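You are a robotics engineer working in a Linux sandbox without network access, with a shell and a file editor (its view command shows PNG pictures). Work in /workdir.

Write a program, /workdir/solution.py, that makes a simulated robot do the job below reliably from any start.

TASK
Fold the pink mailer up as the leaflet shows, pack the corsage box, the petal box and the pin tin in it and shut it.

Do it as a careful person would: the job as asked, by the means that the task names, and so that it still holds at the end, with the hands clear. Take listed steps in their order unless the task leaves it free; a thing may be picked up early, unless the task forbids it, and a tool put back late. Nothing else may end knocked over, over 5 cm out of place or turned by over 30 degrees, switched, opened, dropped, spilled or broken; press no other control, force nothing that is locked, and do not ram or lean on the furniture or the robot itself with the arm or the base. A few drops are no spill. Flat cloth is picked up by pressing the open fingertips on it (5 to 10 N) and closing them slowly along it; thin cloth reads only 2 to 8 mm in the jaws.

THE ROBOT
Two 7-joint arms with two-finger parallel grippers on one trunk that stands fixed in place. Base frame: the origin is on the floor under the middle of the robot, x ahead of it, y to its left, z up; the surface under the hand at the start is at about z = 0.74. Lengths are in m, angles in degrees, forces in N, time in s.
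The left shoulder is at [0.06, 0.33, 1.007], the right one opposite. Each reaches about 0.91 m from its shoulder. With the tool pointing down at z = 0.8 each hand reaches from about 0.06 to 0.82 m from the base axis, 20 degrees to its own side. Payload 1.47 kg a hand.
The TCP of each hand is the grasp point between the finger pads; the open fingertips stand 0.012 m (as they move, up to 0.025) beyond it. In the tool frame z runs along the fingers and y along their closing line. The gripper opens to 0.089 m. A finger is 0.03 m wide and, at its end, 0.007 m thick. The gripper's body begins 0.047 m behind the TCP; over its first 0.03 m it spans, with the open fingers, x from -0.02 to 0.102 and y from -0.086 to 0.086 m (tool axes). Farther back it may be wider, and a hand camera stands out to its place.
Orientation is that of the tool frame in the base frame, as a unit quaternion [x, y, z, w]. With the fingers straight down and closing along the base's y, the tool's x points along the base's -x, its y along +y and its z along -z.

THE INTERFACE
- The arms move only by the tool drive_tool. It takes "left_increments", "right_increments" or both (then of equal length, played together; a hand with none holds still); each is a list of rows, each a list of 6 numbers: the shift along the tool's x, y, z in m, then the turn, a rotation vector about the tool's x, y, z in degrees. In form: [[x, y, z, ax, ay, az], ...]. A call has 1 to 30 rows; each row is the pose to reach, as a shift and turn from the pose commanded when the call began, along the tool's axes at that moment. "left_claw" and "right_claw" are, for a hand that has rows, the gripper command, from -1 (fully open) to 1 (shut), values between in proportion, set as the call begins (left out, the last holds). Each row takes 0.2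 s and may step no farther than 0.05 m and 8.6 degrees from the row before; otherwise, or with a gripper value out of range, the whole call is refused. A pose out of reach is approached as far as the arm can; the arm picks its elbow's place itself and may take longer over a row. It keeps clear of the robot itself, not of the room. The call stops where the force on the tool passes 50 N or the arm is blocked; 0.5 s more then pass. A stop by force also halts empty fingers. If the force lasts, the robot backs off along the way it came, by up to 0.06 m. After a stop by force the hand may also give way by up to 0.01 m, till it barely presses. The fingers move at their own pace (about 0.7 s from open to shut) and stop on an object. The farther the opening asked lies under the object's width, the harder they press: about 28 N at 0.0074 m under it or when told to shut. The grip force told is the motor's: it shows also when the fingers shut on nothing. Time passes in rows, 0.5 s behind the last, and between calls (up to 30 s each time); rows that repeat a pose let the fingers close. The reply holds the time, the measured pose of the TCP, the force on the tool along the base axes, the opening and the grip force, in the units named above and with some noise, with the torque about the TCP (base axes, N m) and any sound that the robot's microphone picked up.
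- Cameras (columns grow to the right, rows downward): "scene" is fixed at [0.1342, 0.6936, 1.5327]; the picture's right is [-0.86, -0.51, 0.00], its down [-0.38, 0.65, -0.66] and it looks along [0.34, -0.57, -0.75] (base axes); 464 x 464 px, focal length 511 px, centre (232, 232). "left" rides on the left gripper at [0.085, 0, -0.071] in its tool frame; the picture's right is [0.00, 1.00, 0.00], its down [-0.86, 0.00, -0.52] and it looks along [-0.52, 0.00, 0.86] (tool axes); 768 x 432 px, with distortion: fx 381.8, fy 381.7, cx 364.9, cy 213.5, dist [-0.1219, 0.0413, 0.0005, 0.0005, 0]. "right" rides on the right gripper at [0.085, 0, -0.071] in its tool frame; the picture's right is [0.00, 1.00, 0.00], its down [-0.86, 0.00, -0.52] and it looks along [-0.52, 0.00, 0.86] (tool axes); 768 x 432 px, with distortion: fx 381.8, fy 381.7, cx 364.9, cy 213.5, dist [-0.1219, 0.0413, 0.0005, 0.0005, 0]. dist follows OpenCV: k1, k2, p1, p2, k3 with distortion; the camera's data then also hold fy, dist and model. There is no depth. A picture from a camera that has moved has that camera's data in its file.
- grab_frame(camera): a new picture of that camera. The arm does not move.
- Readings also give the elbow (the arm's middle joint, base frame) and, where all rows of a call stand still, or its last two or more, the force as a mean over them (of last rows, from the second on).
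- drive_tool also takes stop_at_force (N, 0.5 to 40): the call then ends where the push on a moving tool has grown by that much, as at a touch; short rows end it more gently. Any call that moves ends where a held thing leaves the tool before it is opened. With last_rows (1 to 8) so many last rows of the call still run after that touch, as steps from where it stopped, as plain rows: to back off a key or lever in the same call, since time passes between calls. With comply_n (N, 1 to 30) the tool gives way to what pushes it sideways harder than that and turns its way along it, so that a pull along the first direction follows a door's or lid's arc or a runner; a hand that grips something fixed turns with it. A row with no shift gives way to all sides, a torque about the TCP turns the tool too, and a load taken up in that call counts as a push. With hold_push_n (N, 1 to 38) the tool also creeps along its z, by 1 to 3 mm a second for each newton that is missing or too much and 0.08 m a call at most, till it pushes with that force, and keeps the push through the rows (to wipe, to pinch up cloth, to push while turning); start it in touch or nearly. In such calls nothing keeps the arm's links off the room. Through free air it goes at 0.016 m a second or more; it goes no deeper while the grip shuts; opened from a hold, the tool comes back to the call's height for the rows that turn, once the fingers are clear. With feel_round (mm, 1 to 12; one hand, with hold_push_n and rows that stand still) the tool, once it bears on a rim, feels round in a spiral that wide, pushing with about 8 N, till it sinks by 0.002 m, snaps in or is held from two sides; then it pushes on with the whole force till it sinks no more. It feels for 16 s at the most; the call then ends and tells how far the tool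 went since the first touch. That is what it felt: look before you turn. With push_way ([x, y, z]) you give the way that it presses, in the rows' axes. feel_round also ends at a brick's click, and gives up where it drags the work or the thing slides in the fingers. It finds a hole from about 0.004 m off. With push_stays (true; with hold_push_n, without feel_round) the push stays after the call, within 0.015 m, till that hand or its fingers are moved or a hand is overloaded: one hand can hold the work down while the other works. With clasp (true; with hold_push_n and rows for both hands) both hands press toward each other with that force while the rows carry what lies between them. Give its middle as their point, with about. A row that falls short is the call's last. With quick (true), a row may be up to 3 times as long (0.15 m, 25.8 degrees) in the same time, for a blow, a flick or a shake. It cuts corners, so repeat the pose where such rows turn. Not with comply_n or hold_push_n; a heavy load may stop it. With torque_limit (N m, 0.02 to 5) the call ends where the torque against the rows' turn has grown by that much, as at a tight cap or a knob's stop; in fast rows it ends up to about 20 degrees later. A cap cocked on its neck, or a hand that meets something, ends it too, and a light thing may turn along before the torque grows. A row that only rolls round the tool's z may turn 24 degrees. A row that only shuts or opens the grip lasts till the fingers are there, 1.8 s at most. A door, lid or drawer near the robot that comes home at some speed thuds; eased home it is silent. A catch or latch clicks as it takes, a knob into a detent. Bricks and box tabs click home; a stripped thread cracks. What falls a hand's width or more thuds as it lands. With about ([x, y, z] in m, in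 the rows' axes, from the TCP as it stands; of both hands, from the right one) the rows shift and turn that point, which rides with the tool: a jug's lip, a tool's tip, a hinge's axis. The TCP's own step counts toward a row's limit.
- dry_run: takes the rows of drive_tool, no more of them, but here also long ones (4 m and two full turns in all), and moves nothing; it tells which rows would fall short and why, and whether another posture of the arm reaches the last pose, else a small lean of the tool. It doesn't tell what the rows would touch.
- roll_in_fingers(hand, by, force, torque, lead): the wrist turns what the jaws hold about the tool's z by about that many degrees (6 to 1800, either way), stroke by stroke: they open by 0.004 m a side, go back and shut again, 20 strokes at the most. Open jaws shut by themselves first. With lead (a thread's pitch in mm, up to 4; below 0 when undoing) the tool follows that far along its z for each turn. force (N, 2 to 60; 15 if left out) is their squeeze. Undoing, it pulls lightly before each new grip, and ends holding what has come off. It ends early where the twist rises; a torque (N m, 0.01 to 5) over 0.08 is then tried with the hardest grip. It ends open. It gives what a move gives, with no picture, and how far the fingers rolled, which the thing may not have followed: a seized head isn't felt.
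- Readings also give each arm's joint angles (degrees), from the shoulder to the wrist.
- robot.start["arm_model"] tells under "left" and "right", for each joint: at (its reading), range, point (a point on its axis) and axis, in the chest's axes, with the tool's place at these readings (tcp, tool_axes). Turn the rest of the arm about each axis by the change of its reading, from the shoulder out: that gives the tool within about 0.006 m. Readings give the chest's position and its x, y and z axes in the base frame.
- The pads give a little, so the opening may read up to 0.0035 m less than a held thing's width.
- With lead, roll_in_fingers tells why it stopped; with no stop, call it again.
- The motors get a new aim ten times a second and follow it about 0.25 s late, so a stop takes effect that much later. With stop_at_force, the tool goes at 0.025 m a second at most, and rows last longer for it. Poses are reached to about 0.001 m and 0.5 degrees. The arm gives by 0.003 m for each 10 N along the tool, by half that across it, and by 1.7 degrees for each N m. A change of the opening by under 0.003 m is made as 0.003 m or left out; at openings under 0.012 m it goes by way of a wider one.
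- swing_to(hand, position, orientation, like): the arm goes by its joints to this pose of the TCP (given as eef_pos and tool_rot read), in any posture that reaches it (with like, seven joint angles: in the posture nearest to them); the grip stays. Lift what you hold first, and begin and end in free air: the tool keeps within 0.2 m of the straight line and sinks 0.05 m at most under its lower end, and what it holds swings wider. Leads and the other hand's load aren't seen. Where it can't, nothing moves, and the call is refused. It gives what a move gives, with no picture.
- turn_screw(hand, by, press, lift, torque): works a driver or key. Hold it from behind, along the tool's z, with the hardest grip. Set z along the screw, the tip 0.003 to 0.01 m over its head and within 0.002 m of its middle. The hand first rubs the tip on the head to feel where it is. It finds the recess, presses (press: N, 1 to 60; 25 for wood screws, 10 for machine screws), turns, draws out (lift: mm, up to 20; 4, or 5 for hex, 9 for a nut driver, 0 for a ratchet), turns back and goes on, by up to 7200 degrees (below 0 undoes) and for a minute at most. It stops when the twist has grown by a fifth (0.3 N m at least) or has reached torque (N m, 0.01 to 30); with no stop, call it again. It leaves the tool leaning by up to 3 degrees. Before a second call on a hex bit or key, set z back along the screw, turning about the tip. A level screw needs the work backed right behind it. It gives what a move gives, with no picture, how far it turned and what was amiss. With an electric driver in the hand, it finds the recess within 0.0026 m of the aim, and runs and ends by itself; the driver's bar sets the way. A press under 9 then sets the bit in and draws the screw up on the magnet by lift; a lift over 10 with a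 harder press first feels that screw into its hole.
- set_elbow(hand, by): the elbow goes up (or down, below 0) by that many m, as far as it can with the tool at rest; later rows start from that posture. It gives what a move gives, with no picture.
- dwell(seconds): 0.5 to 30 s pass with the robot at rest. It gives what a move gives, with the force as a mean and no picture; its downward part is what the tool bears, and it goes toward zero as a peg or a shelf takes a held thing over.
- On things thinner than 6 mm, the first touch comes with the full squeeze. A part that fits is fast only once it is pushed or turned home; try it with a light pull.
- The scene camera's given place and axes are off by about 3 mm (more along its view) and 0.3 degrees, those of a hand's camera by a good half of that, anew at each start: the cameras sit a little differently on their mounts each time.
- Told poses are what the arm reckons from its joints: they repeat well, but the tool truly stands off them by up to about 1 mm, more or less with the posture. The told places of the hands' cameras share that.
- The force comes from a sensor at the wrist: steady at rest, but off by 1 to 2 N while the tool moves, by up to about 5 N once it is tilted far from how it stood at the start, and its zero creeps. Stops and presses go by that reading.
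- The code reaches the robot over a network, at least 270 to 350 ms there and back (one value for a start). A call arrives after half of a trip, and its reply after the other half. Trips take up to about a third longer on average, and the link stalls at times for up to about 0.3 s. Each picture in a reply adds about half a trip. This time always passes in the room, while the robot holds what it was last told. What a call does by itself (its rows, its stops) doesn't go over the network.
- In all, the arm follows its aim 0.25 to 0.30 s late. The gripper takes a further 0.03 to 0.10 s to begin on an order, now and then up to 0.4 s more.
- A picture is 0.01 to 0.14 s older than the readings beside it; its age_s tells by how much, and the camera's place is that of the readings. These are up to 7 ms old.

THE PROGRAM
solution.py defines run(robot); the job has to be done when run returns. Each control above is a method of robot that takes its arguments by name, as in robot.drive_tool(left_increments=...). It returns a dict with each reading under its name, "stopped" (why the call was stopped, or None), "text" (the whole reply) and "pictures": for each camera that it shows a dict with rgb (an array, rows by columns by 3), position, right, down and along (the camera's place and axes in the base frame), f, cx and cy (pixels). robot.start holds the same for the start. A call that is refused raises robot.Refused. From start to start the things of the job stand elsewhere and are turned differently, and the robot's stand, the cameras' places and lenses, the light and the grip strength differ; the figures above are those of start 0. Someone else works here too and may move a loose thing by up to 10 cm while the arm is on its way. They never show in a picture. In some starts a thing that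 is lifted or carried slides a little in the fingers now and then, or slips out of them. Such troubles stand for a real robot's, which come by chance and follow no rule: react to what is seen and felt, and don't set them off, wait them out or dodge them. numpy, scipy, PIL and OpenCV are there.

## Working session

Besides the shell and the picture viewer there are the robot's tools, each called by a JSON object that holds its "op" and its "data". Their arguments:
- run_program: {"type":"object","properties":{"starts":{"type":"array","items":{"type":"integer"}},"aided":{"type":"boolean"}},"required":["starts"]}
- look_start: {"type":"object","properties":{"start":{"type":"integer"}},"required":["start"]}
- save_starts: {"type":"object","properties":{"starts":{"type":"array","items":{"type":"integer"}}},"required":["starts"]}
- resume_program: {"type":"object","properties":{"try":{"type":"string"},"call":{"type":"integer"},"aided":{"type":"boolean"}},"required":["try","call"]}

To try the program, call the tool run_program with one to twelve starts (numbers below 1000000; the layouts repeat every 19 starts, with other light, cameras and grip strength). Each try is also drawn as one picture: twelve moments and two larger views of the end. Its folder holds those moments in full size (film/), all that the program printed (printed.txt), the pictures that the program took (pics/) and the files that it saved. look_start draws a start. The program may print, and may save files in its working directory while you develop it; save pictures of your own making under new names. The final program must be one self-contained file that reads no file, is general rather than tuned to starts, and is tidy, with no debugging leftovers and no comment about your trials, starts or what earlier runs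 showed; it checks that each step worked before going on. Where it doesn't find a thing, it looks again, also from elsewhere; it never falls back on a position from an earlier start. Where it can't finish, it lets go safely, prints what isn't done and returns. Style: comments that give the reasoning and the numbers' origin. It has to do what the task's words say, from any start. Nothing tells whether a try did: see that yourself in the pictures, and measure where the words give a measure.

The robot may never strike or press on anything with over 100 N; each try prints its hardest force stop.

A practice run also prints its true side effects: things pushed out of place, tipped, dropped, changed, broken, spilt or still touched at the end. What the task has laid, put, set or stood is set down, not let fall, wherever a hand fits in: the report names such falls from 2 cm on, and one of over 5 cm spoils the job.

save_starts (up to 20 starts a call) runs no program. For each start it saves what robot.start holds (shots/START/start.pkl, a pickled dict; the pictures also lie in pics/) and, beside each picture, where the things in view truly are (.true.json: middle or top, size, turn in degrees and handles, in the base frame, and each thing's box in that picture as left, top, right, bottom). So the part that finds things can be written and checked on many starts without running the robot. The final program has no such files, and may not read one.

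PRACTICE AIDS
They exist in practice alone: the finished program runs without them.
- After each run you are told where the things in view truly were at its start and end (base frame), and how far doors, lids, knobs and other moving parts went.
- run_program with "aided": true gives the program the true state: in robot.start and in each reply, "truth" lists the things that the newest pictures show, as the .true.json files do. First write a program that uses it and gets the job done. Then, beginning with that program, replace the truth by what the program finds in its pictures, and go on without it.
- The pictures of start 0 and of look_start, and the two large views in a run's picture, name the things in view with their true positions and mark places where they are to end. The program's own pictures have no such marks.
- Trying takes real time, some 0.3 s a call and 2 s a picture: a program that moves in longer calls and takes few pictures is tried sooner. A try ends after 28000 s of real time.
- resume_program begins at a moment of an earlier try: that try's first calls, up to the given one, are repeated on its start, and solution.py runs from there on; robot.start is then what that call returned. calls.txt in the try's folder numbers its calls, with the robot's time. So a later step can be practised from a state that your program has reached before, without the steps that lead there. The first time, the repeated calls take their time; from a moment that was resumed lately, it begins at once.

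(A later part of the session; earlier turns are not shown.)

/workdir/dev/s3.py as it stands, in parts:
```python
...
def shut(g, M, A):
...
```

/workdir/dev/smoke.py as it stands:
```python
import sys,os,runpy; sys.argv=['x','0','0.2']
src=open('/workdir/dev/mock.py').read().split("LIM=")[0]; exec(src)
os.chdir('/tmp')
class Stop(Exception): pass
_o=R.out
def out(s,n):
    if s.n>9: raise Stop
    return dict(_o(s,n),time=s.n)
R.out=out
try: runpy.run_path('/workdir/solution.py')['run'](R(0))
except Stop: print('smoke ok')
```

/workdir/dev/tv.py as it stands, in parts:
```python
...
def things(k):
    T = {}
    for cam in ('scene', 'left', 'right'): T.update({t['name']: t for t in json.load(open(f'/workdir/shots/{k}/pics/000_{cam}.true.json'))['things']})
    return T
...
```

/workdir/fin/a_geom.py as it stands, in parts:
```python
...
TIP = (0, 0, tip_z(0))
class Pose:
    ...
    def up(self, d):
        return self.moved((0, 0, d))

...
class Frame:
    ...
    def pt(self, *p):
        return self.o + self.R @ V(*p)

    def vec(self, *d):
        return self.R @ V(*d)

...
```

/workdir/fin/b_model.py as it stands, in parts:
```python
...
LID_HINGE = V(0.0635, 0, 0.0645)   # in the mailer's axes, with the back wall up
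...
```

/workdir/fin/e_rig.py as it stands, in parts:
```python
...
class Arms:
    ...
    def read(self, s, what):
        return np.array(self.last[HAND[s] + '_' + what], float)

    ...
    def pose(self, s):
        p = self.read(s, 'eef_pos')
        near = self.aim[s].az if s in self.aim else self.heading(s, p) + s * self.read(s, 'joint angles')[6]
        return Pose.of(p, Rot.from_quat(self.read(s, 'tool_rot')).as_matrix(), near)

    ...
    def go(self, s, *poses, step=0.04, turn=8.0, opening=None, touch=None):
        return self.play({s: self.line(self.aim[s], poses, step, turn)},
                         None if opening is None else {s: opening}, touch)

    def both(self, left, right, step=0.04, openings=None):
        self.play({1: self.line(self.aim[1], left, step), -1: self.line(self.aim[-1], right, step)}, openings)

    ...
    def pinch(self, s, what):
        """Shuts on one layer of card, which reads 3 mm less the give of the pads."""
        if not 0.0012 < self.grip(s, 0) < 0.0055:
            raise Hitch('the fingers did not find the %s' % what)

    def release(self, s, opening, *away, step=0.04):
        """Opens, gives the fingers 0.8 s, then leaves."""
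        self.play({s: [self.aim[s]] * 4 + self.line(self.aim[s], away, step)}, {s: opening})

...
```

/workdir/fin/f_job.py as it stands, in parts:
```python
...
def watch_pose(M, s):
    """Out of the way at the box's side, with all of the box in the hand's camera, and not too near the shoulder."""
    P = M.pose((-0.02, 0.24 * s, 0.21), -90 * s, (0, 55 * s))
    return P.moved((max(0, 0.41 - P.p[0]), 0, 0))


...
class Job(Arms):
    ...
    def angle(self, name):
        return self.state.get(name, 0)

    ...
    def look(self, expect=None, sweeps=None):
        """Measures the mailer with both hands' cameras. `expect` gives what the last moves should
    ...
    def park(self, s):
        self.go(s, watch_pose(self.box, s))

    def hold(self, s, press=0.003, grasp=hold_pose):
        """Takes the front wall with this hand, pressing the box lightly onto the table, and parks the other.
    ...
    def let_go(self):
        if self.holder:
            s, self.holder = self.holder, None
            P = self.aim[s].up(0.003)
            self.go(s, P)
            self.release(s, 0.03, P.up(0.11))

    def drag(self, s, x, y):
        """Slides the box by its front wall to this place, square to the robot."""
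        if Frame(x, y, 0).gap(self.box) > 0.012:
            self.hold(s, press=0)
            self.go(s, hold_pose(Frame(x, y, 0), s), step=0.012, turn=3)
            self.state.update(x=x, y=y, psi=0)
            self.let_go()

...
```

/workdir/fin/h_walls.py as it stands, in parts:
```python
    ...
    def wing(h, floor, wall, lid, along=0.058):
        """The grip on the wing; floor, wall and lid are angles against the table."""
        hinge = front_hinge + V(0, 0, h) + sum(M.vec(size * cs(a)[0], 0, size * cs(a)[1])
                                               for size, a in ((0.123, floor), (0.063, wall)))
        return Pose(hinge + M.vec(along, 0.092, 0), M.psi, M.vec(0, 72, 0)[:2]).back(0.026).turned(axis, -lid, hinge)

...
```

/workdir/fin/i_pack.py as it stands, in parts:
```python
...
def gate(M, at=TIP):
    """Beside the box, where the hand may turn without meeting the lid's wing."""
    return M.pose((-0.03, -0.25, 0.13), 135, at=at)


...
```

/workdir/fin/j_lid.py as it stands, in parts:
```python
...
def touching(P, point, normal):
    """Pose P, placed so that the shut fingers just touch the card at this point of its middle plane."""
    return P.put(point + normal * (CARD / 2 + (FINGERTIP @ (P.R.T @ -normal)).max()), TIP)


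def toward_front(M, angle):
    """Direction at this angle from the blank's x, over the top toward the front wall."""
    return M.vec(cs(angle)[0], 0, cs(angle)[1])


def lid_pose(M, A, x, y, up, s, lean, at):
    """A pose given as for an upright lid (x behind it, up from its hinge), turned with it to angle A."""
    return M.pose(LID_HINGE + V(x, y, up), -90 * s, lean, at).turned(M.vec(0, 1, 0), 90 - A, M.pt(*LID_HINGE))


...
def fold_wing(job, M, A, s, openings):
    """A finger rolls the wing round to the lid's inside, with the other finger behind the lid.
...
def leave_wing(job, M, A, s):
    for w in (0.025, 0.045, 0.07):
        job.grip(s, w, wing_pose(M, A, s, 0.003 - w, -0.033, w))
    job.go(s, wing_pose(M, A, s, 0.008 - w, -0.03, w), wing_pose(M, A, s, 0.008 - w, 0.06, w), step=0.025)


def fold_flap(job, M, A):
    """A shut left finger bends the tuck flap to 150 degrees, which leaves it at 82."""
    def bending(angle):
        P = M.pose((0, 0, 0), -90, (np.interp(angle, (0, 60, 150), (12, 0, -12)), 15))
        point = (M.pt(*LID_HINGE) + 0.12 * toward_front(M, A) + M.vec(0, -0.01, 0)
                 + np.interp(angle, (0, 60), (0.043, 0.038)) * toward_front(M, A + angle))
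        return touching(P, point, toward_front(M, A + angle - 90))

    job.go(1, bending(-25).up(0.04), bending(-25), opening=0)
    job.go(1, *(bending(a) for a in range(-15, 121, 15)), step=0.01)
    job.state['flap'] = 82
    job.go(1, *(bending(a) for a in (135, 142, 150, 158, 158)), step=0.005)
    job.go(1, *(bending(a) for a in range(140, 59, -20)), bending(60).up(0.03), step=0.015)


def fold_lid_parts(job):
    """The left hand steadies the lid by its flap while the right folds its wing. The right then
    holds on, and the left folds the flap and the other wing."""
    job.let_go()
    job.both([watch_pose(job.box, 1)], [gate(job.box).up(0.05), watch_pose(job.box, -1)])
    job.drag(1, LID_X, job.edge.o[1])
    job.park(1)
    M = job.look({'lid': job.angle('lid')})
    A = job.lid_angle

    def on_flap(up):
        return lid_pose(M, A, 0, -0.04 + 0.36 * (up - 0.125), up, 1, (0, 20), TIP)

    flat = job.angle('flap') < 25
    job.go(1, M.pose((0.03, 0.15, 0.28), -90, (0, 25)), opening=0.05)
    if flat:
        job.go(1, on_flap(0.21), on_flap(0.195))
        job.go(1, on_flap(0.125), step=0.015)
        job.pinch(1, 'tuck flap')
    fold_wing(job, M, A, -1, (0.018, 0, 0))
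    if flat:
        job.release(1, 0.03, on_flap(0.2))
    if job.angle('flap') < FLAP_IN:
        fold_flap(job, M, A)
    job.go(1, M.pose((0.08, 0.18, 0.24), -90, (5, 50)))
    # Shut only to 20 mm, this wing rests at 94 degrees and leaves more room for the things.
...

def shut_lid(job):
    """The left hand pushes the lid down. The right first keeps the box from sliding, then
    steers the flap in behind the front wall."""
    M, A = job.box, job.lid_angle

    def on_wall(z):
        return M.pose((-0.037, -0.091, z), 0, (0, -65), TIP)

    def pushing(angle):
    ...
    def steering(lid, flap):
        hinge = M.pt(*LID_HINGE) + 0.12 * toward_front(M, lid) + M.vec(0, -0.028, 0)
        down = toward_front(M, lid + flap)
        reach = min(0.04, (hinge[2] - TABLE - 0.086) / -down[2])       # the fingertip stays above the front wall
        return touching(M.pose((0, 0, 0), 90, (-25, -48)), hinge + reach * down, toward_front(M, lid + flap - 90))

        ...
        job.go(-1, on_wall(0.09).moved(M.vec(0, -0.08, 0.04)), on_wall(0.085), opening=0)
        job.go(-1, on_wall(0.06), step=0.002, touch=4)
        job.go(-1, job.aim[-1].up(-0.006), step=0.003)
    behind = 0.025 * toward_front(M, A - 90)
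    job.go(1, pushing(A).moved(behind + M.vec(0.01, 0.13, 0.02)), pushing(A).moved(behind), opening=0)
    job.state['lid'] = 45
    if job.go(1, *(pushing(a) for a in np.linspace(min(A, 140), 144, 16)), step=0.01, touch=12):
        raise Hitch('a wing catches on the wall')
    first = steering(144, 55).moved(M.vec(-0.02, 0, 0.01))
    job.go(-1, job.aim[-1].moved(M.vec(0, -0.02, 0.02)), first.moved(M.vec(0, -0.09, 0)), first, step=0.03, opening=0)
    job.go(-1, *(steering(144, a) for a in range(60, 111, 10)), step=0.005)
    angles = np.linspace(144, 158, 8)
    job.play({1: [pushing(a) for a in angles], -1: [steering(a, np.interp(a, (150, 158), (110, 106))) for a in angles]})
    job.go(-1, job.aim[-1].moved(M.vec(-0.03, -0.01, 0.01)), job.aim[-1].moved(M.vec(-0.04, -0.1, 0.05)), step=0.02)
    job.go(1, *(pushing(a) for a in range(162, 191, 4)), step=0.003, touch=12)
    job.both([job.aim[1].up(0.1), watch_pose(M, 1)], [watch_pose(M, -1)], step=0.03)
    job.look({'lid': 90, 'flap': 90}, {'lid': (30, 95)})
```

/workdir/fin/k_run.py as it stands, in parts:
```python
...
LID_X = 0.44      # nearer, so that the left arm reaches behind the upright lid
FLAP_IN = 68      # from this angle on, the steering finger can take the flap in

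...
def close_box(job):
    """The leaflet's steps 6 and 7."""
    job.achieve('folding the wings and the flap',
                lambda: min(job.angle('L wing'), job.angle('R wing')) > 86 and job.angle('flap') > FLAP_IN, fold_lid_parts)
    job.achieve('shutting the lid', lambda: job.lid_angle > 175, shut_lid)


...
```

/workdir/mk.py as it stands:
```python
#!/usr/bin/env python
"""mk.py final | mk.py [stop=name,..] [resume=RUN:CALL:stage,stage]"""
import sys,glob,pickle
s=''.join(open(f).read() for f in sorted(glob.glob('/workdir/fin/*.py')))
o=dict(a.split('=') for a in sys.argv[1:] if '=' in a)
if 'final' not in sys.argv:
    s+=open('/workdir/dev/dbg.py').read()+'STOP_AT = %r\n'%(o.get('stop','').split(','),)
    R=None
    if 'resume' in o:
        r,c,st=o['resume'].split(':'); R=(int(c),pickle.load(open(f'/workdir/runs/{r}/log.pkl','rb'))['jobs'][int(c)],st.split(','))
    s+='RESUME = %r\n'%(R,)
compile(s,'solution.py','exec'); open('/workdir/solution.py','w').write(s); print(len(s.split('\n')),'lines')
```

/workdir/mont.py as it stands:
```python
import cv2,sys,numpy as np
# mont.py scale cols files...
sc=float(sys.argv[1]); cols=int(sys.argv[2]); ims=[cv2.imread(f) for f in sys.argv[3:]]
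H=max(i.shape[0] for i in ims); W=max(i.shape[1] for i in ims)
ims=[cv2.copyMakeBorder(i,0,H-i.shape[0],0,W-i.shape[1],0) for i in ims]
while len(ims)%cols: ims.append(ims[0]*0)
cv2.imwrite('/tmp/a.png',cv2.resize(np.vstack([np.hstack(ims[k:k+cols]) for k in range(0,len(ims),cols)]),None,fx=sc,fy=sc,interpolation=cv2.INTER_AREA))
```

```bash
cd /workdir && grep -n "" runs/046_start0/trace.txt | awk -F'#' '{print}' | grep -E "#(26[0-9]|27[0-9]|28[0-9]|29[0-9]|3[0-4][0-9]) " | sed -E 's/^[0-9]+://; s/\| q .*//; s/ (front|back)=[0-9]+//g; s/ (LFE|LBE|RFE|RBE|LO|RO|LT|RT|LI|RI)=[0-9]+//g' | cut -c1-170 | head -90
```

```text
#262 t=552 fold_lid_parts:1493 | l [-20, 239, 215] F[-1, 0, 2] w29.9 | r [-21, -241, 210] F[0, 1, 0] w80.5 | LW=7 lid=-13 
#263 t=553 park:840 | l [-20, 239, 215] F[0, 0, 2] w29.9 | r [-21, -241, 210] F[0, 0, 0] w80.5 | LW=7 lid=-13 
#266 t=556 fold_lid_parts:1503 | l [28, 149, 280] F[0, 0, 1] w49.9 | r [-21, -241, 210] F[0, 1, 0] w80.5 | LW=7 lid=-13 
#267 t=558 fold_lid_parts:1505 | l [117, -6, 276] F[-1, 1, 0] w49.9 | r [-21, -241, 210] F[0, 1, 0] w80.5 | LW=7 lid=-13 
#268 t=560 fold_lid_parts:1506 | l [100, -32, 208] F[0, 0, 1] w49.9 | r [-21, -241, 210] F[0, 1, 0] w80.5 | LW=7 lid=-13 
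#269 t=561 pinch:741 | l [101, -31, 208] F[-1, 1, 0] w2.8 | r [-20, -239, 210] F[0, 1, 0] w80.5 | LW=7 lid=-14 
#270 t=564 fold_wing:1455 | l [100, -31, 208] F[0, 0, 1] w2.8 | r [135, -142, 115] F[0, 0, 0] w51.5 | LW=7 lid=-14 
#271 t=569 fold_wing:1456 | l [103, -32, 208] F[-2, 3, 1] w3.2 | r [69, -107, 131] F[1, -2, 0] w52.9 | LW=7 lid=-16 RW=100 flap=2 
#272 t=570 fold_wing:1459 | l [101, -31, 208] F[-1, 3, 0] w3.2 | r [66, -107, 132] F[0, -2, 0] w36.8 | LW=7 lid=-15 RW=110 
#273 t=572 fold_wing:1460 | l [101, -32, 208] F[-1, 2, 0] w3.2 | r [65, -86, 133] F[1, -1, 0] w36.3 | LW=7 lid=-15 RW=139 
#274 t=574 fold_wing:1462 | l [101, -31, 208] F[-1, 2, 0] w2.8 | r [74, -84, 131] F[1, -1, 0] w18.4 | LW=7 lid=-15 RW=156 
#275 t=576 fold_wing:1462 | l [100, -31, 208] F[-1, 2, 0] w3.2 | r [77, -83, 130] F[1, -1, 0] w8.0 | LW=7 lid=-15 RW=172 
#276 t=579 fold_lid_parts:1510 | l [119, -5, 281] F[0, 0, 0] w29.9 | r [78, -83, 129] F[0, 0, 0] w8.0 | LW=7 lid=-15 RW=172 
#277 t=580 fold_flap:1482 | l [141, -5, 225] F[-1, 0, 0] w0.0 | r [78, -83, 129] F[0, 0, 0] w8.0 | LW=7 lid=-15 RW=172 
#278 t=585 fold_flap:1483 | l [56, -6, 202] F[2, -1, 7] w0.0 | r [76, -84, 129] F[-2, 2, 0] w8.0 | LW=7 lid=-14 RW=172 flap=115 
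#279 t=587 fold_flap:1485 | l [60, -5, 180] F[-1, 0, 6] w0.0 | r [79, -84, 129] F[1, 1, 0] w8.0 | LW=7 lid=-14 RW=172 flap=153 
#280 t=590 fold_flap:1486 | l [72, -5, 267] F[0, 0, 1] w0.0 | r [77, -84, 129] F[0, 0, 0] w8.0 | LW=7 lid=-14 RW=172 flap=81 
#281 t=592 fold_lid_parts:1513 | l [79, 178, 240] F[-1, 0, 2] w0.0 | r [77, -84, 129] F[0, 0, 0] w8.0 | LW=7 lid=-14 RW=172 flap=81 
#282 t=594 fold_wing:1455 | l [138, 142, 126] F[-2, 1, 1] w50.8 | r [77, -85, 129] F[0, 0, 0] w8.0 | LW=7 lid=-14 RW=172 flap=81 
#283 t=599 fold_wing:1456 | l [70, 104, 143] F[-1, 3, 1] w52.0 | r [76, -85, 129] F[-1, -2, 1] w8.0 | LW=101 lid=-14 RW=172 flap=81 
#284 t=600 fold_wing:1459 | l [67, 107, 144] F[-1, 3, 2] w37.3 | r [77, -83, 129] F[0, -2, 0] w8.0 | LW=110 lid=-14 RW=172 flap=81 
#285 t=602 fold_wing:1460 | l [67, 83, 144] F[-2, 2, 2] w37.3 | r [77, -84, 129] F[0, -1, 0] w8.0 | LW=143 lid=-14 RW=172 flap=81 
#286 t=604 fold_wing:1462 | l [71, 81, 143] F[-1, 0, 3] w25.3 | r [77, -83, 129] F[0, 0, 0] w8.0 | LW=149 lid=-14 RW=172 flap=81 
#287 t=605 fold_wing:1462 | l [73, 82, 143] F[-2, 0, 2] w20.7 | r [77, -83, 130] F[0, 0, 0] w8.0 | LW=154 lid=-15 RW=172 flap=81 
#288 t=606 leave_wing:1470 | l [72, 82, 143] F[-2, 2, 2] w24.8 | r [76, -84, 129] F[0, -1, 0] w8.0 | LW=150 lid=-15 RW=172 flap=81 
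#289 t=608 leave_wing:1470 | l [63, 79, 144] F[-2, 0, 3] w45.3 | r [77, -84, 130] F[0, 1, 0] w8.0 | LW=130 lid=-15 RW=172 flap=81 
#290 t=610 leave_wing:1470 | l [51, 75, 146] F[-1, 0, 2] w69.9 | r [77, -84, 129] F[0, 0, 0] w8.0 | LW=86 lid=-14 RW=172 flap=81 
#291 t=612 leave_wing:1471 | l [55, 167, 145] F[-1, 0, 2] w69.9 | r [77, -84, 129] F[0, 0, 0] w8.0 | LW=86 lid=-14 RW=172 flap=81 
#292 t=613 park:840 | l [-22, 237, 210] F[0, 0, 2] w69.9 | r [77, -84, 129] F[0, 0, 0] w8.0 | LW=86 lid=-14 RW=172 flap=81 
#293 t=615 leave_wing:1470 | l [-22, 234, 210] F[0, 1, 2] w69.9 | r [69, -88, 131] F[0, 1, -1] w24.8 | LW=85 lid=-14 RW=145 flap=81 
#294 t=616 leave_wing:1470 | l [-20, 232, 210] F[-1, 0, 2] w69.9 | r [56, -89, 133] F[0, 0, 0] w44.9 | LW=85 lid=-12 RW=125 flap=81 
#295 t=618 leave_wing:1470 | l [-20, 232, 210] F[0, 0, 2] w69.9 | r [44, -85, 135] F[0, 0, 0] w69.7 | LW=85 lid=-12 RW=104 flap=81 
#296 t=620 leave_wing:1471 | l [-19, 232, 210] F[0, 0, 2] w69.9 | r [47, -177, 134] F[0, 1, 0] w69.7 | LW=85 lid=-12 RW=104 flap=81 
#297 t=622 park:840 | l [-20, 232, 210] F[-1, 0, 2] w69.9 | r [-26, -247, 209] F[0, 0, 0] w69.7 | LW=85 lid=-12 RW=104 flap=81 
#300 t=630 fold_lid_parts:1493 | l [-23, 240, 210] F[-1, 0, 2] w69.9 | r [-19, -241, 211] F[0, 0, 0] w69.7 | LW=85 lid=-12 RW=104 flap=81 
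#301 t=631 park:840 | l [-23, 240, 210] F[-1, 0, 2] w69.9 | r [-19, -240, 211] F[0, 0, 0] w69.7 | LW=85 lid=-12 RW=104 flap=81 
#304 t=634 fold_lid_parts:1503 | l [27, 151, 280] F[0, 0, 1] w49.9 | r [-19, -240, 211] F[-1, 0, 0] w69.7 | LW=85 lid=-12 RW=104 flap=81 
#305 t=636 fold_wing:1455 | l [27, 150, 281] F[0, 0, 1] w49.9 | r [135, -143, 115] F[0, 0, 0] w50.8 | LW=85 lid=-12 RW=104 flap=81 
#306 t=641 fold_wing:1456 | l [27, 150, 281] F[0, 0, 1] w49.9 | r [64, -103, 132] F[0, 0, 0] w50.8 | LW=85 lid=-11 RW=112 flap=81 
#307 t=642 fold_wing:1459 | l [28, 149, 281] F[0, 0, 1] w49.9 | r [60, -105, 132] F[0, 0, 0] w36.1 | LW=85 lid=-12 RW=113 flap=80 
#308 t=644 fold_wing:1460 | l [36, 130, 281] F[0, 0, 1] w49.9 | r [59, -104, 132] F[-1, 0, 0] w36.1 | LW=85 lid=-11 RW=118 flap=80 
#309 t=646 fold_wing:1462 | l [34, 129, 281] F[0, 0, 1] w49.9 | r [70, -105, 131] F[0, 0, 1] w17.9 | LW=85 lid=-13 RW=136 flap=80 
#310 t=648 fold_wing:1462 | l [33, 129, 281] F[0, 0, 1] w49.9 | r [77, -104, 129] F[-1, 0, 2] w4.8 | LW=85 lid=-13 RW=172 flap=80 
#311 t=650 fold_flap:1482 | l [138, -25, 228] F[0, 0, 0] w0.0 | r [76, -104, 129] F[-1, 0, 1] w4.8 | LW=85 lid=-13 RW=172 flap=80 
#312 t=654 fold_flap:1483 | l [51, -25, 202] F[1, 0, 4] w0.0 | r [76, -104, 130] F[-1, 0, 0] w4.8 | LW=85 lid=-13 RW=172 flap=114 
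#313 t=656 fold_flap:1485 | l [58, -24, 181] F[-1, 0, 6] w0.0 | r [79, -103, 129] F[1, 0, 0] w4.8 | LW=85 lid=-14 RW=172 flap=153 
#314 t=660 fold_flap:1486 | l [68, -24, 269] F[0, 0, 1] w0.0 | r [77, -103, 129] F[0, 0, 0] w4.8 | LW=85 lid=-13 RW=172 flap=85 
#315 t=661 fold_lid_parts:1513 | l [78, 157, 241] F[0, 0, 2] w0.0 | r [76, -105, 130] F[0, 0, 0] w4.8 | LW=85 lid=-13 RW=172 flap=85 
#316 t=664 fold_wing:1455 | l [136, 121, 130] F[-2, 0, 1] w51.3 | r [76, -105, 130] F[0, 0, 0] w4.8 | LW=85 lid=-13 RW=172 flap=85 
#317 t=668 fold_wing:1456 | l [73, 82, 145] F[-1, 1, 3] w51.5 | r [76, -104, 130] F[0, -1, 0] w5.3 | LW=135 lid=-13 RW=172 flap=85 
#318 t=670 fold_wing:1459 | l [66, 84, 146] F[-2, 2, 1] w36.3 | r [77, -104, 130] F[0, -1, 0] w4.8 | LW=137 lid=-13 RW=172 flap=85 
#319 t=671 fold_wing:1460 | l [65, 61, 146] F[-2, 1, 2] w36.3 | r [78, -103, 130] F[0, 0, 0] w4.8 | LW=143 lid=-13 RW=172 flap=85 
#320 t=673 fold_wing:1462 | l [70, 61, 144] F[-2, 0, 3] w22.1 | r [78, -104, 130] F[0, 2, 0] w4.8 | LW=160 lid=-13 RW=172 flap=85 
#321 t=675 fold_wing:1462 | l [76, 61, 143] F[-2, 0, 2] w12.4 | r [77, -105, 130] F[0, 0, 1] w4.8 | LW=170 lid=-13 RW=172 flap=85 
#322 t=676 leave_wing:1470 | l [70, 62, 145] F[-2, 1, 2] w25.3 | r [78, -103, 130] F[0, -1, 0] w4.8 | LW=157 lid=-13 RW=172 flap=85 
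#323 t=678 leave_wing:1470 | l [59, 61, 146] F[-2, 1, 2] w45.5 | r [78, -103, 130] F[0, 0, 0] w4.8 | LW=128 lid=-13 RW=172 flap=85 
#324 t=679 leave_wing:1470 | l [49, 56, 148] F[-1, 2, 2] w70.4 | r [77, -104, 130] F[-1, 0, 0] w4.8 | LW=95 lid=-13 RW=172 flap=85 
#325 t=681 leave_wing:1471 | l [53, 148, 146] F[-2, 0, 2] w70.4 | r [77, -104, 130] F[0, 0, 0] w4.8 | LW=95 lid=-13 RW=172 flap=85 
#326 t=683 park:840 | l [-23, 218, 211] F[-1, 1, 2] w70.4 | r [76, -104, 130] F[0, 0, 1] w4.8 | LW=95 lid=-13 RW=172 flap=85 
#327 t=684 leave_wing:1470 | l [-19, 216, 211] F[-1, 0, 2] w70.4 | r [67, -107, 131] F[0, 0, 1] w25.3 | LW=95 lid=-13 RW=122 flap=85 
#328 t=686 leave_wing:1470 | l [-19, 215, 211] F[-1, 0, 2] w70.4 | r [57, -107, 133] F[0, 0, 0] w45.3 | LW=95 lid=-12 RW=108 flap=85 
#329 t=688 leave_wing:1470 | l [-19, 215, 211] F[-1, 0, 2] w70.4 | r [44, -101, 135] F[0, 0, 0] w70.4 | LW=95 lid=-12 RW=104 flap=85 
#330 t=690 leave_wing:1471 | l [-19, 215, 211] F[-1, 0, 2] w70.4 | r [48, -194, 133] F[0, 0, 0] w70.4 | LW=95 lid=-12 RW=104 flap=85 
#331 t=691 park:840 | l [-19, 215, 211] F[0, 0, 2] w70.4 | r [-23, -265, 209] F[0, 0, 0] w70.4 | LW=95 lid=-12 RW=104 flap=85 
#334 t=699 shut_lid:1542 | l [-19, 215, 211] F[0, 1, 2] w70.4 | r [-39, -115, 96] F[0, 0, 0] w0.0 | LW=95 lid=-12 RW=104 flap=85 
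#335 t=702 shut_lid:1543 | l [-19, 215, 211] F[-1, 0, 2] w70.4 | r [-39, -114, 83] F[0, 0, 1] w0.0 | LW=95 lid=-12 RW=104 flap=85 
#336 t=704 shut_lid:1544 | l [-19, 215, 211] F[-1, 0, 2] w70.4 | r [-39, -114, 83] F[-2, -3, 13] w0.0 | LW=95 lid=-12 RW=104 flap=85 
#337 t=708 shut_lid:1546 | l [127, 49, 160] F[-1, 0, 2] w0.0 | r [-39, -114, 83] F[-2, -1, 12] w0.0 | LW=95 lid=-12 RW=104 flap=85 
#338 t=715 shut_lid:1548 | l [-4, 9, 149] F[1, 0, 3] w0.0 | r [-38, -113, 83] F[-2, -1, 12] w0.0 | LW=95 lid=51 RW=103 flap=85 
#339 t=721 shut_lid:1551 | l [-1, 8, 148] F[0, 0, 3] w0.0 | r [-103, -48, 158] F[0, 0, 0] w0.0 | LW=95 lid=50 RW=103 flap=85 
#340 t=725 shut_lid:1552 | l [-1, 8, 148] F[0, 0, 2] w0.0 | r [-63, -48, 114] F[-2, 0, 1] w0.0 | LW=95 lid=50 RW=103 flap=114 
#341 t=728 shut_lid:1554 | l [-16, 5, 129] F[2, 0, 3] w0.0 | r [-71, -46, 101] F[-3, 0, 0] w0.0 | LW=95 lid=64 RW=103 flap=110 
#342 t=731 shut_lid:1555 | l [-15, 5, 129] F[0, 0, 2] w0.0 | r [-116, -142, 152] F[0, 0, 0] w0.0 | LW=95 lid=65 RW=103 flap=104 
#343 t=736 shut_lid:1556 | l [-23, 4, 86] F[-1, 0, 5] w0.0 | r [-114, -141, 152] F[0, 0, 0] w0.0 | LW=95 lid=92 RW=103 flap=88 
#344 t=738 shut_lid:1557 | l [-23, 4, 86] F[0, 0, 4] w0.0 | r [-114, -141, 152] F[0, 0, 0] w0.0 | LW=95 lid=91 RW=103 flap=88 
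#345 t=739 shut_lid:1557 | l [-24, 5, 135] F[0, 0, 1] w0.0 | r [-82, -180, 174] F[0, 1, 0] w0.0 | LW=95 lid=77 RW=103 flap=100 
#346 t=741 shut_lid:1557 | l [-24, 5, 135] F[0, 0, 1] w0.0 | r [-81, -181, 175] F[0, 0, 0] w0.0 | LW=95 lid=77 RW=103 flap=100 
#347 t=745 shut_lid:1557 | l [3, 237, 209] F[-1, 1, 2] w0.0 | r [-31, -241, 210] F[0, 0, 0] w0.0 | LW=95 lid=77 RW=103 flap=100 
```

```bash
cd /workdir && ls runs/040*; tail -25 runs/040_start0/printed.txt | cut -c1-220; ls runs/046_start0 runs/046_start0/film
```

```text
calls.txt
film
film.png
pics
printed.txt
solution.py
t158       t=482.3 | l p=[ 50.3 -10.7 156.3] e=[-0.6 -0.7  2.2] F=[-1.5 -0.3  5.3] w=0.0 | r p=[ 64.5 -58.7 124.3] e=[ 0.1  0.3 -0.4] F=[1.  0.4 0.2] w=8.0 | BW=89.6 LLW=7.6 lid=-6.1 RLW=172.0 TF=151.8
rest       t=485.3 | BW=89.6 LLW=7.6 lid=-6.7 RLW=172.0 TF=81.2
   q ([-70, 96, 88, 74, -21, 99, -90], [0.21, 0.58, 0.97]) ([-118, -42, 144, 106, 118, 77, -129], [0.19, -0.14, 1.2])
rolled     t=495.1 | l p=[ 32.6  80.3 140.7] e=[ 0.3 -0.7  0.5] F=[-0.8  3.6  1.5] w=52.4 | r p=[ 65.4 -60.3 124.5] e=[ 1.1 -1.3 -0.2] F=[-0.8 -1.9  0.3] w=8.0 | BW=89.7 LLW=105.6 lid=-6.5 RLW=172.0 TF=81.2
down       t=497.4 | l p=[ 38.2  57.6 139.7] e=[ 0.  -1.4  0.1] F=[-1.7  2.5  2.3] w=34.7 | r p=[ 64.7 -59.  124.4] e=[ 0.4  0.  -0.4] F=[ 0.4 -1.4  0.1] w=8.0 | BW=89.8 LLW=140.3 lid=-6.7 RLW=172.0 TF=81.2
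flat       t=501.4 | l p=[ 52.9  58.3 137.8] e=[ 0.2 -0.7 -0.2] F=[-1.2 -0.3  3.1] w=18.9 | r p=[ 64.2 -57.9 124.5] e=[-0.1  1.1 -0.3] F=[-0.9  1.8  0.2] w=8.0 | BW=89.8 LLW=156.8 lid=-6.8 RLW=172.0 TF=81.2
free       t=507.4 | BW=89.8 LLW=156.7 lid=-6.6 RLW=103.5 TF=81.2
press      t=516.2 | r p=[-36.3 -89.9  74.6] e=[-0.2  1.7  6.3] F=[-2.5 -0.9 10.4] w=0.0 | BW=89.8 LLW=156.6 lid=-6.8 RLW=103.5 TF=81.2
free       t=522.3 | BW=89.8 LLW=93.8 lid=-7.8 RLW=103.5 TF=81.1
   q ([-70, 58, 75, 103, -5, 72, 5], [0.19, 0.55, 1.15]) ([-109, -29, 146, 127, 118, 63, -55], [0.15, -0.17, 1.24])
A112       t=529.4 | l p=[ 45.   23.3 155.3] e=[ 0.6 -0.4 -0.7] F=[-0.2  0.6  1.7] w=0.0 | r p=[-35.9 -89.9  74.5] e=[0.2 1.7 6.2] F=[-2.4 -1.1 10.5] w=0.0 | BW=91.2 LLW=93.8 lid=18.5 RLW=103.4 TF=81.1
A128       t=531.5 | l p=[ 18.5   8.7 145.5] e=[-0.3 -0.7 -0.8] F=[ 0.1 -0.   2.2] w=0.0 | r p=[-35.8 -90.   74.5] e=[0.3 1.6 6.2] F=[-2.4 -1.1 10.5] w=0.0 | BW=91.2 LLW=93.7 lid=35.2 RLW=103.4 TF=81.0
A144       t=533.7 | l p=[ -3.2  -5.5 128.8] e=[ 0.1 -0.5 -0.3] F=[1.2 0.6 2.5] w=0.0 | r p=[-35.8 -90.   74.4] e=[0.3 1.6 6.1] F=[-2.1 -0.9 10.5] w=0.0 | BW=91.2 LLW=93.7 lid=51.1 RLW=103.3 TF=80.9
   q ([-102, 43, 98, 144, -9, 45, 8], [0.07, 0.53, 1.23]) ([-54, -28, 118, 123, 138, 18, -144], [0.0, -0.17, 1.25])
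   T ([0.438, 0.239, 0.741], -87.0, 0) BW=91 FW=90 LIW=86 LLW=94 LOW=90 LWT=93 lid=50 RIW=95 RLW=103 RWT=85 TF=81
guide      t=544.5 | l p=[ -3.   -5.4 128.5] e=[ 0.3 -0.4 -0.5] F=[0.  0.1 1.6] w=0.0 | r p=[-57.3 -27.6 100.4] e=[-1.6  0.4  0.6] F=[-1.3  0.3  1.2] w=0.0 | BW=91.2 LLW=93.7 lid=50.4 RLW=103.2 TF=110.7
([0.439, 0.239, 0.741], 3.0, 0)
A158       t=547.0 | l p=[-17.8  -5.5 107.8] e=[ 0.3 -0.5 -0.3] F=[1.5 0.7 3.1] w=0.0 | r p=[-62.4 -28.   87.3] e=[-1.8 -0.   0.2] F=[-1.8  0.2 -0.3] w=0.0 | BW=91.2 LLW=93.7 lid=64.6 RLW=103.2 TF=105.7
A170       t=551.9 | l p=[-25.6  -5.4  86.6] e=[ 0.4 -0.4 -0.3] F=[ 0.3 -0.8  2.4] w=0.0 | BW=91.2 LLW=93.6 lid=77.3 RLW=103.2 TF=99.8
A176       t=553.6 | l p=[-27.5  -5.7  75.9] e=[ 0.5 -0.7 -0. ] F=[0.3 0.2 3.3] w=0.0 | BW=91.2 LLW=93.6 lid=83.5 RLW=103.2 TF=95.5
A180       t=555.1 | l p=[-28.3  -5.3  69. ] e=[ 0.2 -0.3  0.4] F=[0.4 0.2 4. ] w=0.0 | BW=91.2 LLW=93.6 lid=87.6 RLW=103.2 TF=92.0
A183       t=556.5 | l p=[-28.   -5.5  64.7] e=[ 0.6 -0.5  0.2] F=[-0.3 -0.2  3.7] w=0.0 | BW=91.1 LLW=93.6 lid=90.7 RLW=103.2 TF=88.9
A186       t=557.8 | l p=[-27.7  -5.3  63.5] e=[ 0.8 -0.3  3. ] F=[-2.1  1.1 10. ] w=0.0 | BW=91.0 LLW=93.6 lid=91.2 RLW=103.2 TF=88.4
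up         t=559.8 | BW=91.1 LLW=93.6 lid=89.9 RLW=103.2 TF=89.7
   T ([0.436, 0.24, 0.741], -85.0, 0) BW=91 FW=89 LIW=86 LLW=94 LOW=90 LWT=93 lid=90 RIW=95 RLW=103 ROW=90 RWT=85 TF=90
runs/046_start0:
calls.txt
film
film.png
log.pkl
pics
printed.txt
solution.py
trace.txt

runs/046_start0/film:
00_0s.png
01_31s.png
02_61s.png
03_104s.png
04_153s.png
05_216s.png
06_270s.png
07_377s.png
08_525s.png
09_684s.png
10_759s.png
11_855s.png
```

```bash
cd /workdir && grep -E -A1 "^#(338|341|342|343|344|345|347) " runs/046_start0/trace.txt | sed -E 's/\| q .*//' | cut -c1-260; grep -E "things" runs/046_start0/printed.txt | tail -1; sed -n '/^#348/,$p' runs/046_start0/trace.txt | sed -E 's/\| q .*//; s/ (LFE|LBE|RFE|RBE|LO|RO|LT|RT|LI|RI)=[0-9]+//g' | cut -c1-170 | head -60; grep -n "heard" runs/040_start0/calls.txt runs/040_start0/printed.txt | head
```

```text
#338 t=715 shut_lid:1548 | l [-4, 9, 149] F[1, 0, 3] w0.0 | r [-38, -113, 83] F[-2, -1, 12] w0.0 | front=90 back=90 LO=90 LFE=90 RO=90 LBE=90 LT=90 RFE=90 RBE=90 RT=88 LI=90 LW=95 lid=51 RI=91 RW=103 flap=85 
#339 t=721 shut_lid:1551 | l [-1, 8, 148] F[0, 0, 3] w0.0 | r [-103, -48, 158] F[0, 0, 0] w0.0 | front=90 back=91 LO=90 LFE=90 RO=90 LBE=90 LT=90 RFE=90 RBE=90 RT=88 LI=90 LW=95 lid=50 RI=91 RW=103 flap=85 
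--
#341 t=728 shut_lid:1554 | l [-16, 5, 129] F[2, 0, 3] w0.0 | r [-71, -46, 101] F[-3, 0, 0] w0.0 | front=90 back=91 LO=90 LFE=90 RO=90 LBE=90 LT=90 RFE=90 RBE=90 RT=88 LI=90 LW=95 lid=64 RI=91 RW=103 flap=110 
#342 t=731 shut_lid:1555 | l [-15, 5, 129] F[0, 0, 2] w0.0 | r [-116, -142, 152] F[0, 0, 0] w0.0 | front=90 back=91 LO=90 LFE=90 RO=90 LBE=90 LT=90 RFE=90 RBE=90 RT=88 LI=90 LW=95 lid=65 RI=91 RW=103 flap=104 
#343 t=736 shut_lid:1556 | l [-23, 4, 86] F[-1, 0, 5] w0.0 | r [-114, -141, 152] F[0, 0, 0] w0.0 | front=89 back=91 LO=90 LFE=90 RO=90 LBE=90 LT=90 RFE=90 RBE=90 RT=88 LI=90 LW=95 lid=92 RI=91 RW=103 flap=88 
#344 t=738 shut_lid:1557 | l [-23, 4, 86] F[0, 0, 4] w0.0 | r [-114, -141, 152] F[0, 0, 0] w0.0 | front=89 back=91 LO=90 LFE=90 RO=90 LBE=90 LT=90 RFE=90 RBE=90 RT=88 LI=90 LW=95 lid=91 RI=91 RW=103 flap=88 
   >> right hand out of reach, approached as far as the arm can: row 1
#345 t=739 shut_lid:1557 | l [-24, 5, 135] F[0, 0, 1] w0.0 | r [-82, -180, 174] F[0, 1, 0] w0.0 | front=89 back=91 LO=90 LFE=90 RO=90 LBE=90 LT=90 RFE=90 RBE=90 RT=88 LI=90 LW=95 lid=77 RI=91 RW=103 flap=100 
#346 t=741 shut_lid:1557 | l [-24, 5, 135] F[0, 0, 1] w0.0 | r [-81, -181, 175] F[0, 0, 0] w0.0 | front=89 back=91 LO=90 LFE=90 RO=90 LBE=90 LT=90 RFE=90 RBE=90 RT=88 LI=90 LW=95 lid=77 RI=91 RW=103 flap=100 
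--
#347 t=745 shut_lid:1557 | l [3, 237, 209] F[-1, 1, 2] w0.0 | r [-31, -241, 210] F[0, 0, 0] w0.0 | front=89 back=91 LO=90 LFE=90 RO=90 LBE=90 LT=90 RFE=90 RBE=90 RT=88 LI=90 LW=95 lid=77 RI=91 RW=103 flap=100 
#350 t=751 shut_lid:1546 | l [-19, 6, 142] F[0, 0, 1] w0.0 | r [-31, -241, 210] F[0, 0, 0] w0.0 | front=89 back=91 LO=90 LFE=90 RO=90 LBE=90 LT=90 RFE=90 RBE=90 RT=88 LI=90 LW=95 lid=77 RI=91 RW=103 flap=100 
  things [('cor', [7.0, -46.0], [-2.0, -48.0, 13.0]), ('pet', [-1.0, 51.0], [-2.0, 52.0, 12.0]), ('pin', [-7.0, 7.0], [-9.0, 5.0, 11.0])]
runs/040_start0/printed.txt:4:   >> heard: thud
```

```bash
cd /workdir && python - <<'EOF'
import re
p='fin/j_lid.py'; s=open(p).read()
a=s.index('def fold_flap'); b=s.index('def shut_lid')
s=s[:a]+'''def fold_flap(job, M, A):
    """A shut left finger bends the tuck flap to 122 degrees, which leaves it at 63. No farther:
    it is the flap's spring against the front wall that will keep the lid shut."""
    def bending(angle):
        P = M.pose((0, 0, 0), -90, (np.interp(angle, (0, 60, 150), (12, 0, -12)), 15))
        point = (M.pt(*LID_HINGE) + 0.12 * toward_front(M, A) + M.vec(0, -0.01, 0)
                 + np.interp(angle, (0, 60), (0.043, 0.038)) * toward_front(M, A + angle))
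        return touching(P, point, toward_front(M, A + angle - 90))

    job.go(1, bending(-25).up(0.04), bending(-25), opening=0)
    job.state['flap'] = 63
    job.go(1, *(bending(a) for a in [*range(-15, 121, 15), 127, 127]), step=0.01)
    job.go(1, *(bending(a) for a in range(105, 44, -20)), bending(45).up(0.03), step=0.015)


def fold_lid_parts(job):
    """The left hand steadies the lid by its flap while the right folds its wing. The right then
    holds on, and the left folds the flap and the other wing."""
    job.let_go()
    job.both([watch_pose(job.box, 1)], [gate(job.box).up(0.05), watch_pose(job.box, -1)])
    job.drag(1, LID_X, job.edge.o[1])
    job.park(1)
    job.look({'lid': job.angle('lid')})
    flat = job.angle('flap') < 25
    M, A = job.box if flat else job.hold(1), job.lid_angle

    def on_flap(up):
        return lid_pose(M, A, 0, -0.04 + 0.36 * (up - 0.125), up, 1, (0, 20), TIP)

    above = M.pose((0.03, 0.15, 0.28), -90, (0, 25))
    if flat:
        job.go(1, above, on_flap(0.21), on_flap(0.195), opening=0.05)
        job.go(1, on_flap(0.125), step=0.015)
        job.pinch(1, 'tuck flap')
    fold_wing(job, M, A, -1, (0.018, 0, 0))
    if flat:
        job.release(1, 0.03, on_flap(0.2))
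    else:
        job.let_go()
        job.go(1, above)
    if job.angle('flap') < FLAP_IN:
        fold_flap(job, M, A)
    if job.angle('L wing') < WING_IN:
        job.go(1, M.pose((0.08, 0.18, 0.24), -90, (5, 50)))
        # Shut only to 20 mm, this wing rests near 90 degrees and leaves more room for the things.
        fold_wing(job, M, A, 1, (0.026, 0.019) if job.angle('L wing') < 60 else (0.022, 0.012))
        leave_wing(job, M, A, 1)
    job.go(1, watch_pose(M, 1).up(0.12))
    leave_wing(job, M, A, -1)
    job.go(-1, watch_pose(M, -1).up(0.12))       # high enough to have the flap in the picture
    job.look({'flap': 63, 'L wing': 90, 'R wing': 103}, {k: (0, 125) for k in ('flap', 'L wing', 'R wing')})


'''+s[b:]
s=s.replace("steering(144, 55).moved","steering(144, 40).moved").replace("for a in range(60, 111, 10)), step=0.005)","for a in range(50, 111, 10)), step=0.005)")
open(p,'w').write(s)
p='fin/k_run.py'; s=open(p).read()
s=s.replace("FLAP_IN = 68      # from this angle on, the steering finger can take the flap in","FLAP_IN = 50      # from this angle on, the steering finger can take the flap in\nWING_IN = 78      # from this angle on, a wing's rounded edge guides it into the box")
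s=s.replace("""lambda: min(job.angle('L wing'), job.angle('R wing')) > 86 and job.angle('flap') > FLAP_IN, fold_lid_parts)""","""lambda: min(job.angle('L wing'), job.angle('R wing')) >= WING_IN and job.angle('flap') >= FLAP_IN,
                fold_lid_parts)""")
s=s.replace("lambda: job.lid_angle > 175, shut_lid)","lambda: job.lid_angle > 175, shut_lid, tries=1)")
open(p,'w').write(s)
EOF
python mk.py resume=046_start0:261:close_box && python dev/smoke.py | tail -3
```

```text
1711 lines
fit #277 q=0.23 n=31 0.354 0.243 -43.8 front 31 LFE 28 RFE 90 back 88 LW 101 lid -9 LBE 18 RBE 90 RO 89 LO 16 LT 96 LI 4 RT 90 RI 90
fit #283 q=0.23 n=31 0.354 0.243 -43.8 front 31 LFE 28 RFE 90 back 88 LW 101 lid -9 LBE 18 RBE 90 RO 89 LO 16 LT 96 LI 4 RT 90 RI 90
smoke ok
```

{"op": "resume_program", "data": {"try": "046_start0", "call": 261, "aided": true}}

```text
start 0: the program ran to its end; ended at 668 s after 49 calls; force stops 0; side effects: none; picture: runs/047_start0/film.png
truly, at the start (base frame, m): pink mailer middle [0.419, 0.2, 0.741], turned -79.0 degrees; corsage box middle [0.517, -0.177, 0.756], turned -90.0 degrees; pink mailer inside top [0.423, 0.201, 0.743], turned -79.0 degrees; petal box middle [0.432, -0.177, 0.755], turned -90.0 degrees; pin tin middle [0.347, -0.177, 0.754], turned -90.0 degrees; order board middle [0.432, -0.177, 0.743], turned -90.0 degrees; pink mailer front wall middle [0.328, 0.183, 0.741], turned to 0.0 degrees (shut 90.0, open 0.0); pink mailer back wall middle [0.511, 0.217, 0.741], turned to -0.0 degrees (shut 90.0, open 0.0); pink mailer left outer wall middle [0.394, 0.333, 0.741], turned to 0.0 degrees (shut 90.0, open 0.0); pink mailer left front ear middle [0.306, 0.309, 0.741], turned to -0.0 degrees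 (shut 90.0, open 0.0); pink mailer right outer wall middle [0.444, 0.067, 0.741], turned to 0.0 degrees (shut 90.0, open 0.0); pink mailer left back ear middle [0.486, 0.342, 0.741], turned to 0.0 degrees (shut 90.0, open 0.0); pink mailer left wall top middle [0.388, 0.367, 0.741], turned to 0.0 degrees (shut 90.0, open 0.0); pink mailer right front ear middle [0.352, 0.058, 0.741], turned to -0.0 degrees (shut 90.0, open 0.0); pink mailer right back ear middle [0.533, 0.092, 0.741], turned to 0.0 degrees (shut 90.0, open 0.0); pink mailer right wall top middle [0.45, 0.033, 0.741], turned to 0.0 degrees (shut 90.0, open 0.0)
truly, at the end (base frame, m): pink mailer middle [0.453, 0.214, 0.741], turned -81.0 degrees; corsage box middle [0.459, 0.165, 0.753], turned 9.0 degrees; petal box middle [0.443, 0.267, 0.752], turned 9.0 degrees; pin tin middle [0.444, 0.218, 0.751], turned -81.0 degrees; pink mailer left lid wing middle [0.437, 0.305, 0.825], turned to 88.1 degrees (shut 90.0, open 0.0); pink mailer left wall top middle [0.438, 0.313, 0.805], turned to 89.7 degrees (shut 90.0, open 0.0); pink mailer right lid wing middle [0.465, 0.128, 0.826], turned to 103.1 degrees (shut 90.0, open 0.0); pink mailer right wall top middle [0.468, 0.115, 0.805], turned to 88.0 degrees (shut 90.0, open 0.0); pink mailer left outer wall middle [0.437, 0.316, 0.773], turned to 89.6 degrees (shut 90.0, open 0.0); pink mailer right outer wall middle [0.469, 0.111, 0.773], turned to 89.6 degrees (shut 90.0, open 0.0); pink mailer tuck flap middle [0.394, 0.204, 0.876], turned to 48.7 degrees (shut 90.0, open 0.0); order board middle [0.432, -0.177, 0.743], turned -90.0 degrees; pink mailer lid middle [0.467, 0.216, 0.843], turned to 49.2 degrees (shut 90.0, open 0.0); pink mailer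 front wall middle [0.393, 0.204, 0.773], turned to 91.0 degrees (shut 90.0, open 0.0); pink mailer back wall middle [0.513, 0.223, 0.773], turned to 91.2 degrees (shut 90.0, open 0.0)
truly, parts that move: pink mailer front wall turns from 90 (shut) to 0 (open) degrees: 0 at the start, 0 to 160.1 on the way, 91 at the end; pink mailer back wall turns from 90 (shut) to 0 (open) degrees: -0 at the start, -0.2 to 163.4 on the way, 91.2 at the end; pink mailer left outer wall turns from 90 (shut) to 0 (open) degrees: 0 at the start, 0 to 90.4 on the way, 89.6 at the end; pink mailer left front ear turns from 90 (shut) to 0 (open) degrees: -0 at the start, -74.3 to 163.4 on the way, 89.6 at the end; pink mailer right outer wall turns from 90 (shut) to 0 (open) degrees: 0 at the start, -0.8 to 90.4 on the way, 89.6 at the end; pink mailer left back ear turns from 90 (shut) to 0 (open) degrees: 0 at the start, -78.8 to 159.8 on the way, 89.6 at the end; pink mailer left wall top turns from 90 (shut) to 0 (open) degrees: 0 at the start, 0 to 99.2 on the way, 89.7 at the end; pink mailer right front ear turns from 90 (shut) to 0 (open) degrees: -0 at the start, -74.3 to 165.2 on the way, 89.6 at the end
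== fold_lid_parts #261 t=0
fit #265 q=0.91 n=296 err -1.7 -0.5 0.1 LFE 85/90
fit #297 q=0.90 n=494 err -1.1 0.4 0.3 flap 66/62 LFE 85/90 LW 91/86 RW 104/104
== shut_lid #297 t=620
fit #310 q=0.72 n=273 err -1.2 -0.6 0.2 lid 91/87 flap 86/44 LFE 85/90 LW 91/88
done
```

```bash
cd /workdir && sed -n '/^#29[5-9]/,$p' runs/047_start0/trace.txt | sed -E 's/\| q .*//; s/ (LFE|LBE|RFE|RBE|LO|RO|LT|RT|LI|RI)=[0-9]+//g' | cut -c1-190 | head -30; ls runs/047_start0/pics | tail -6; python mont.py 0.6 2 $(ls runs/047_start0/pics/*.png | tail -4)
```

```text
#295 t=620 fold_lid_parts:1523 | l [-19, 233, 330] F[-1, 0, 2] w69.7 | r [-26, -247, 330] F[0, 0, 0] w69.9 | RW=104 LW=86 flap=62 lid=-12 back=90 front=89 
#298 t=627 shut_lid:1547 | l [-19, 233, 330] F[-1, 0, 2] w69.7 | r [-37, -113, 95] F[0, 0, 0] w0.0 | RW=104 LW=86 flap=62 lid=-12 back=90 front=89 
#299 t=630 shut_lid:1548 | l [-19, 232, 330] F[-1, 0, 2] w69.7 | r [-37, -114, 83] F[0, 0, 1] w0.0 | RW=104 LW=86 flap=62 lid=-12 back=90 front=89 
#300 t=632 shut_lid:1549 | l [-19, 232, 330] F[-1, 0, 2] w69.7 | r [-37, -113, 83] F[-3, -5, 14] w0.0 | RW=104 LW=86 flap=62 lid=-12 back=90 front=89 
#301 t=636 shut_lid:1551 | l [130, 50, 160] F[-1, 1, 2] w0.0 | r [-37, -112, 83] F[-2, -3, 13] w0.0 | RW=104 LW=86 flap=62 lid=-12 back=90 front=90 
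#302 t=643 shut_lid:1553 | l [-3, 7, 149] F[1, -1, 2] w0.0 | r [-37, -113, 83] F[-2, -2, 13] w0.0 | RW=103 LW=88 flap=62 lid=51 back=90 front=90 
#303 t=648 shut_lid:1556 | l [1, 8, 149] F[0, 0, 3] w0.0 | r [-101, -48, 171] F[0, 0, 0] w0.0 | RW=103 LW=88 flap=62 lid=49 back=91 front=90 
#304 t=652 shut_lid:1557 | l [-15, 5, 149] F[1, 0, 2] w0.0 | r [-84, -44, 114] F[-1, 0, 1] w0.0 | RW=103 LW=88 flap=90 lid=55 back=91 front=90 
#305 t=655 shut_lid:1559 | l [-30, 5, 129] F[1, 1, 2] w0.0 | r [-89, -41, 101] F[-1, 0, 0] w0.0 | RW=103 LW=88 flap=77 lid=68 back=91 front=90 
#306 t=657 shut_lid:1560 | l [-30, 5, 130] F[0, 0, 3] w0.0 | r [-141, -136, 151] F[0, 0, 0] w0.0 | RW=103 LW=88 flap=63 lid=68 back=91 front=90 
#307 t=662 shut_lid:1561 | l [-39, 4, 93] F[0, 0, 4] w0.0 | r [-139, -136, 151] F[-1, 0, 0] w0.0 | RW=103 LW=89 flap=44 lid=87 back=91 front=91 
#308 t=666 shut_lid:1562 | l [-5, 237, 209] F[-1, 0, 2] w0.0 | r [-61, -240, 210] F[0, 0, 0] w0.0 | RW=103 LW=88 flap=44 lid=87 back=91 front=91 
344_right.json
344_right.png
357_left.json
357_left.png
358_right.json
358_right.png
```

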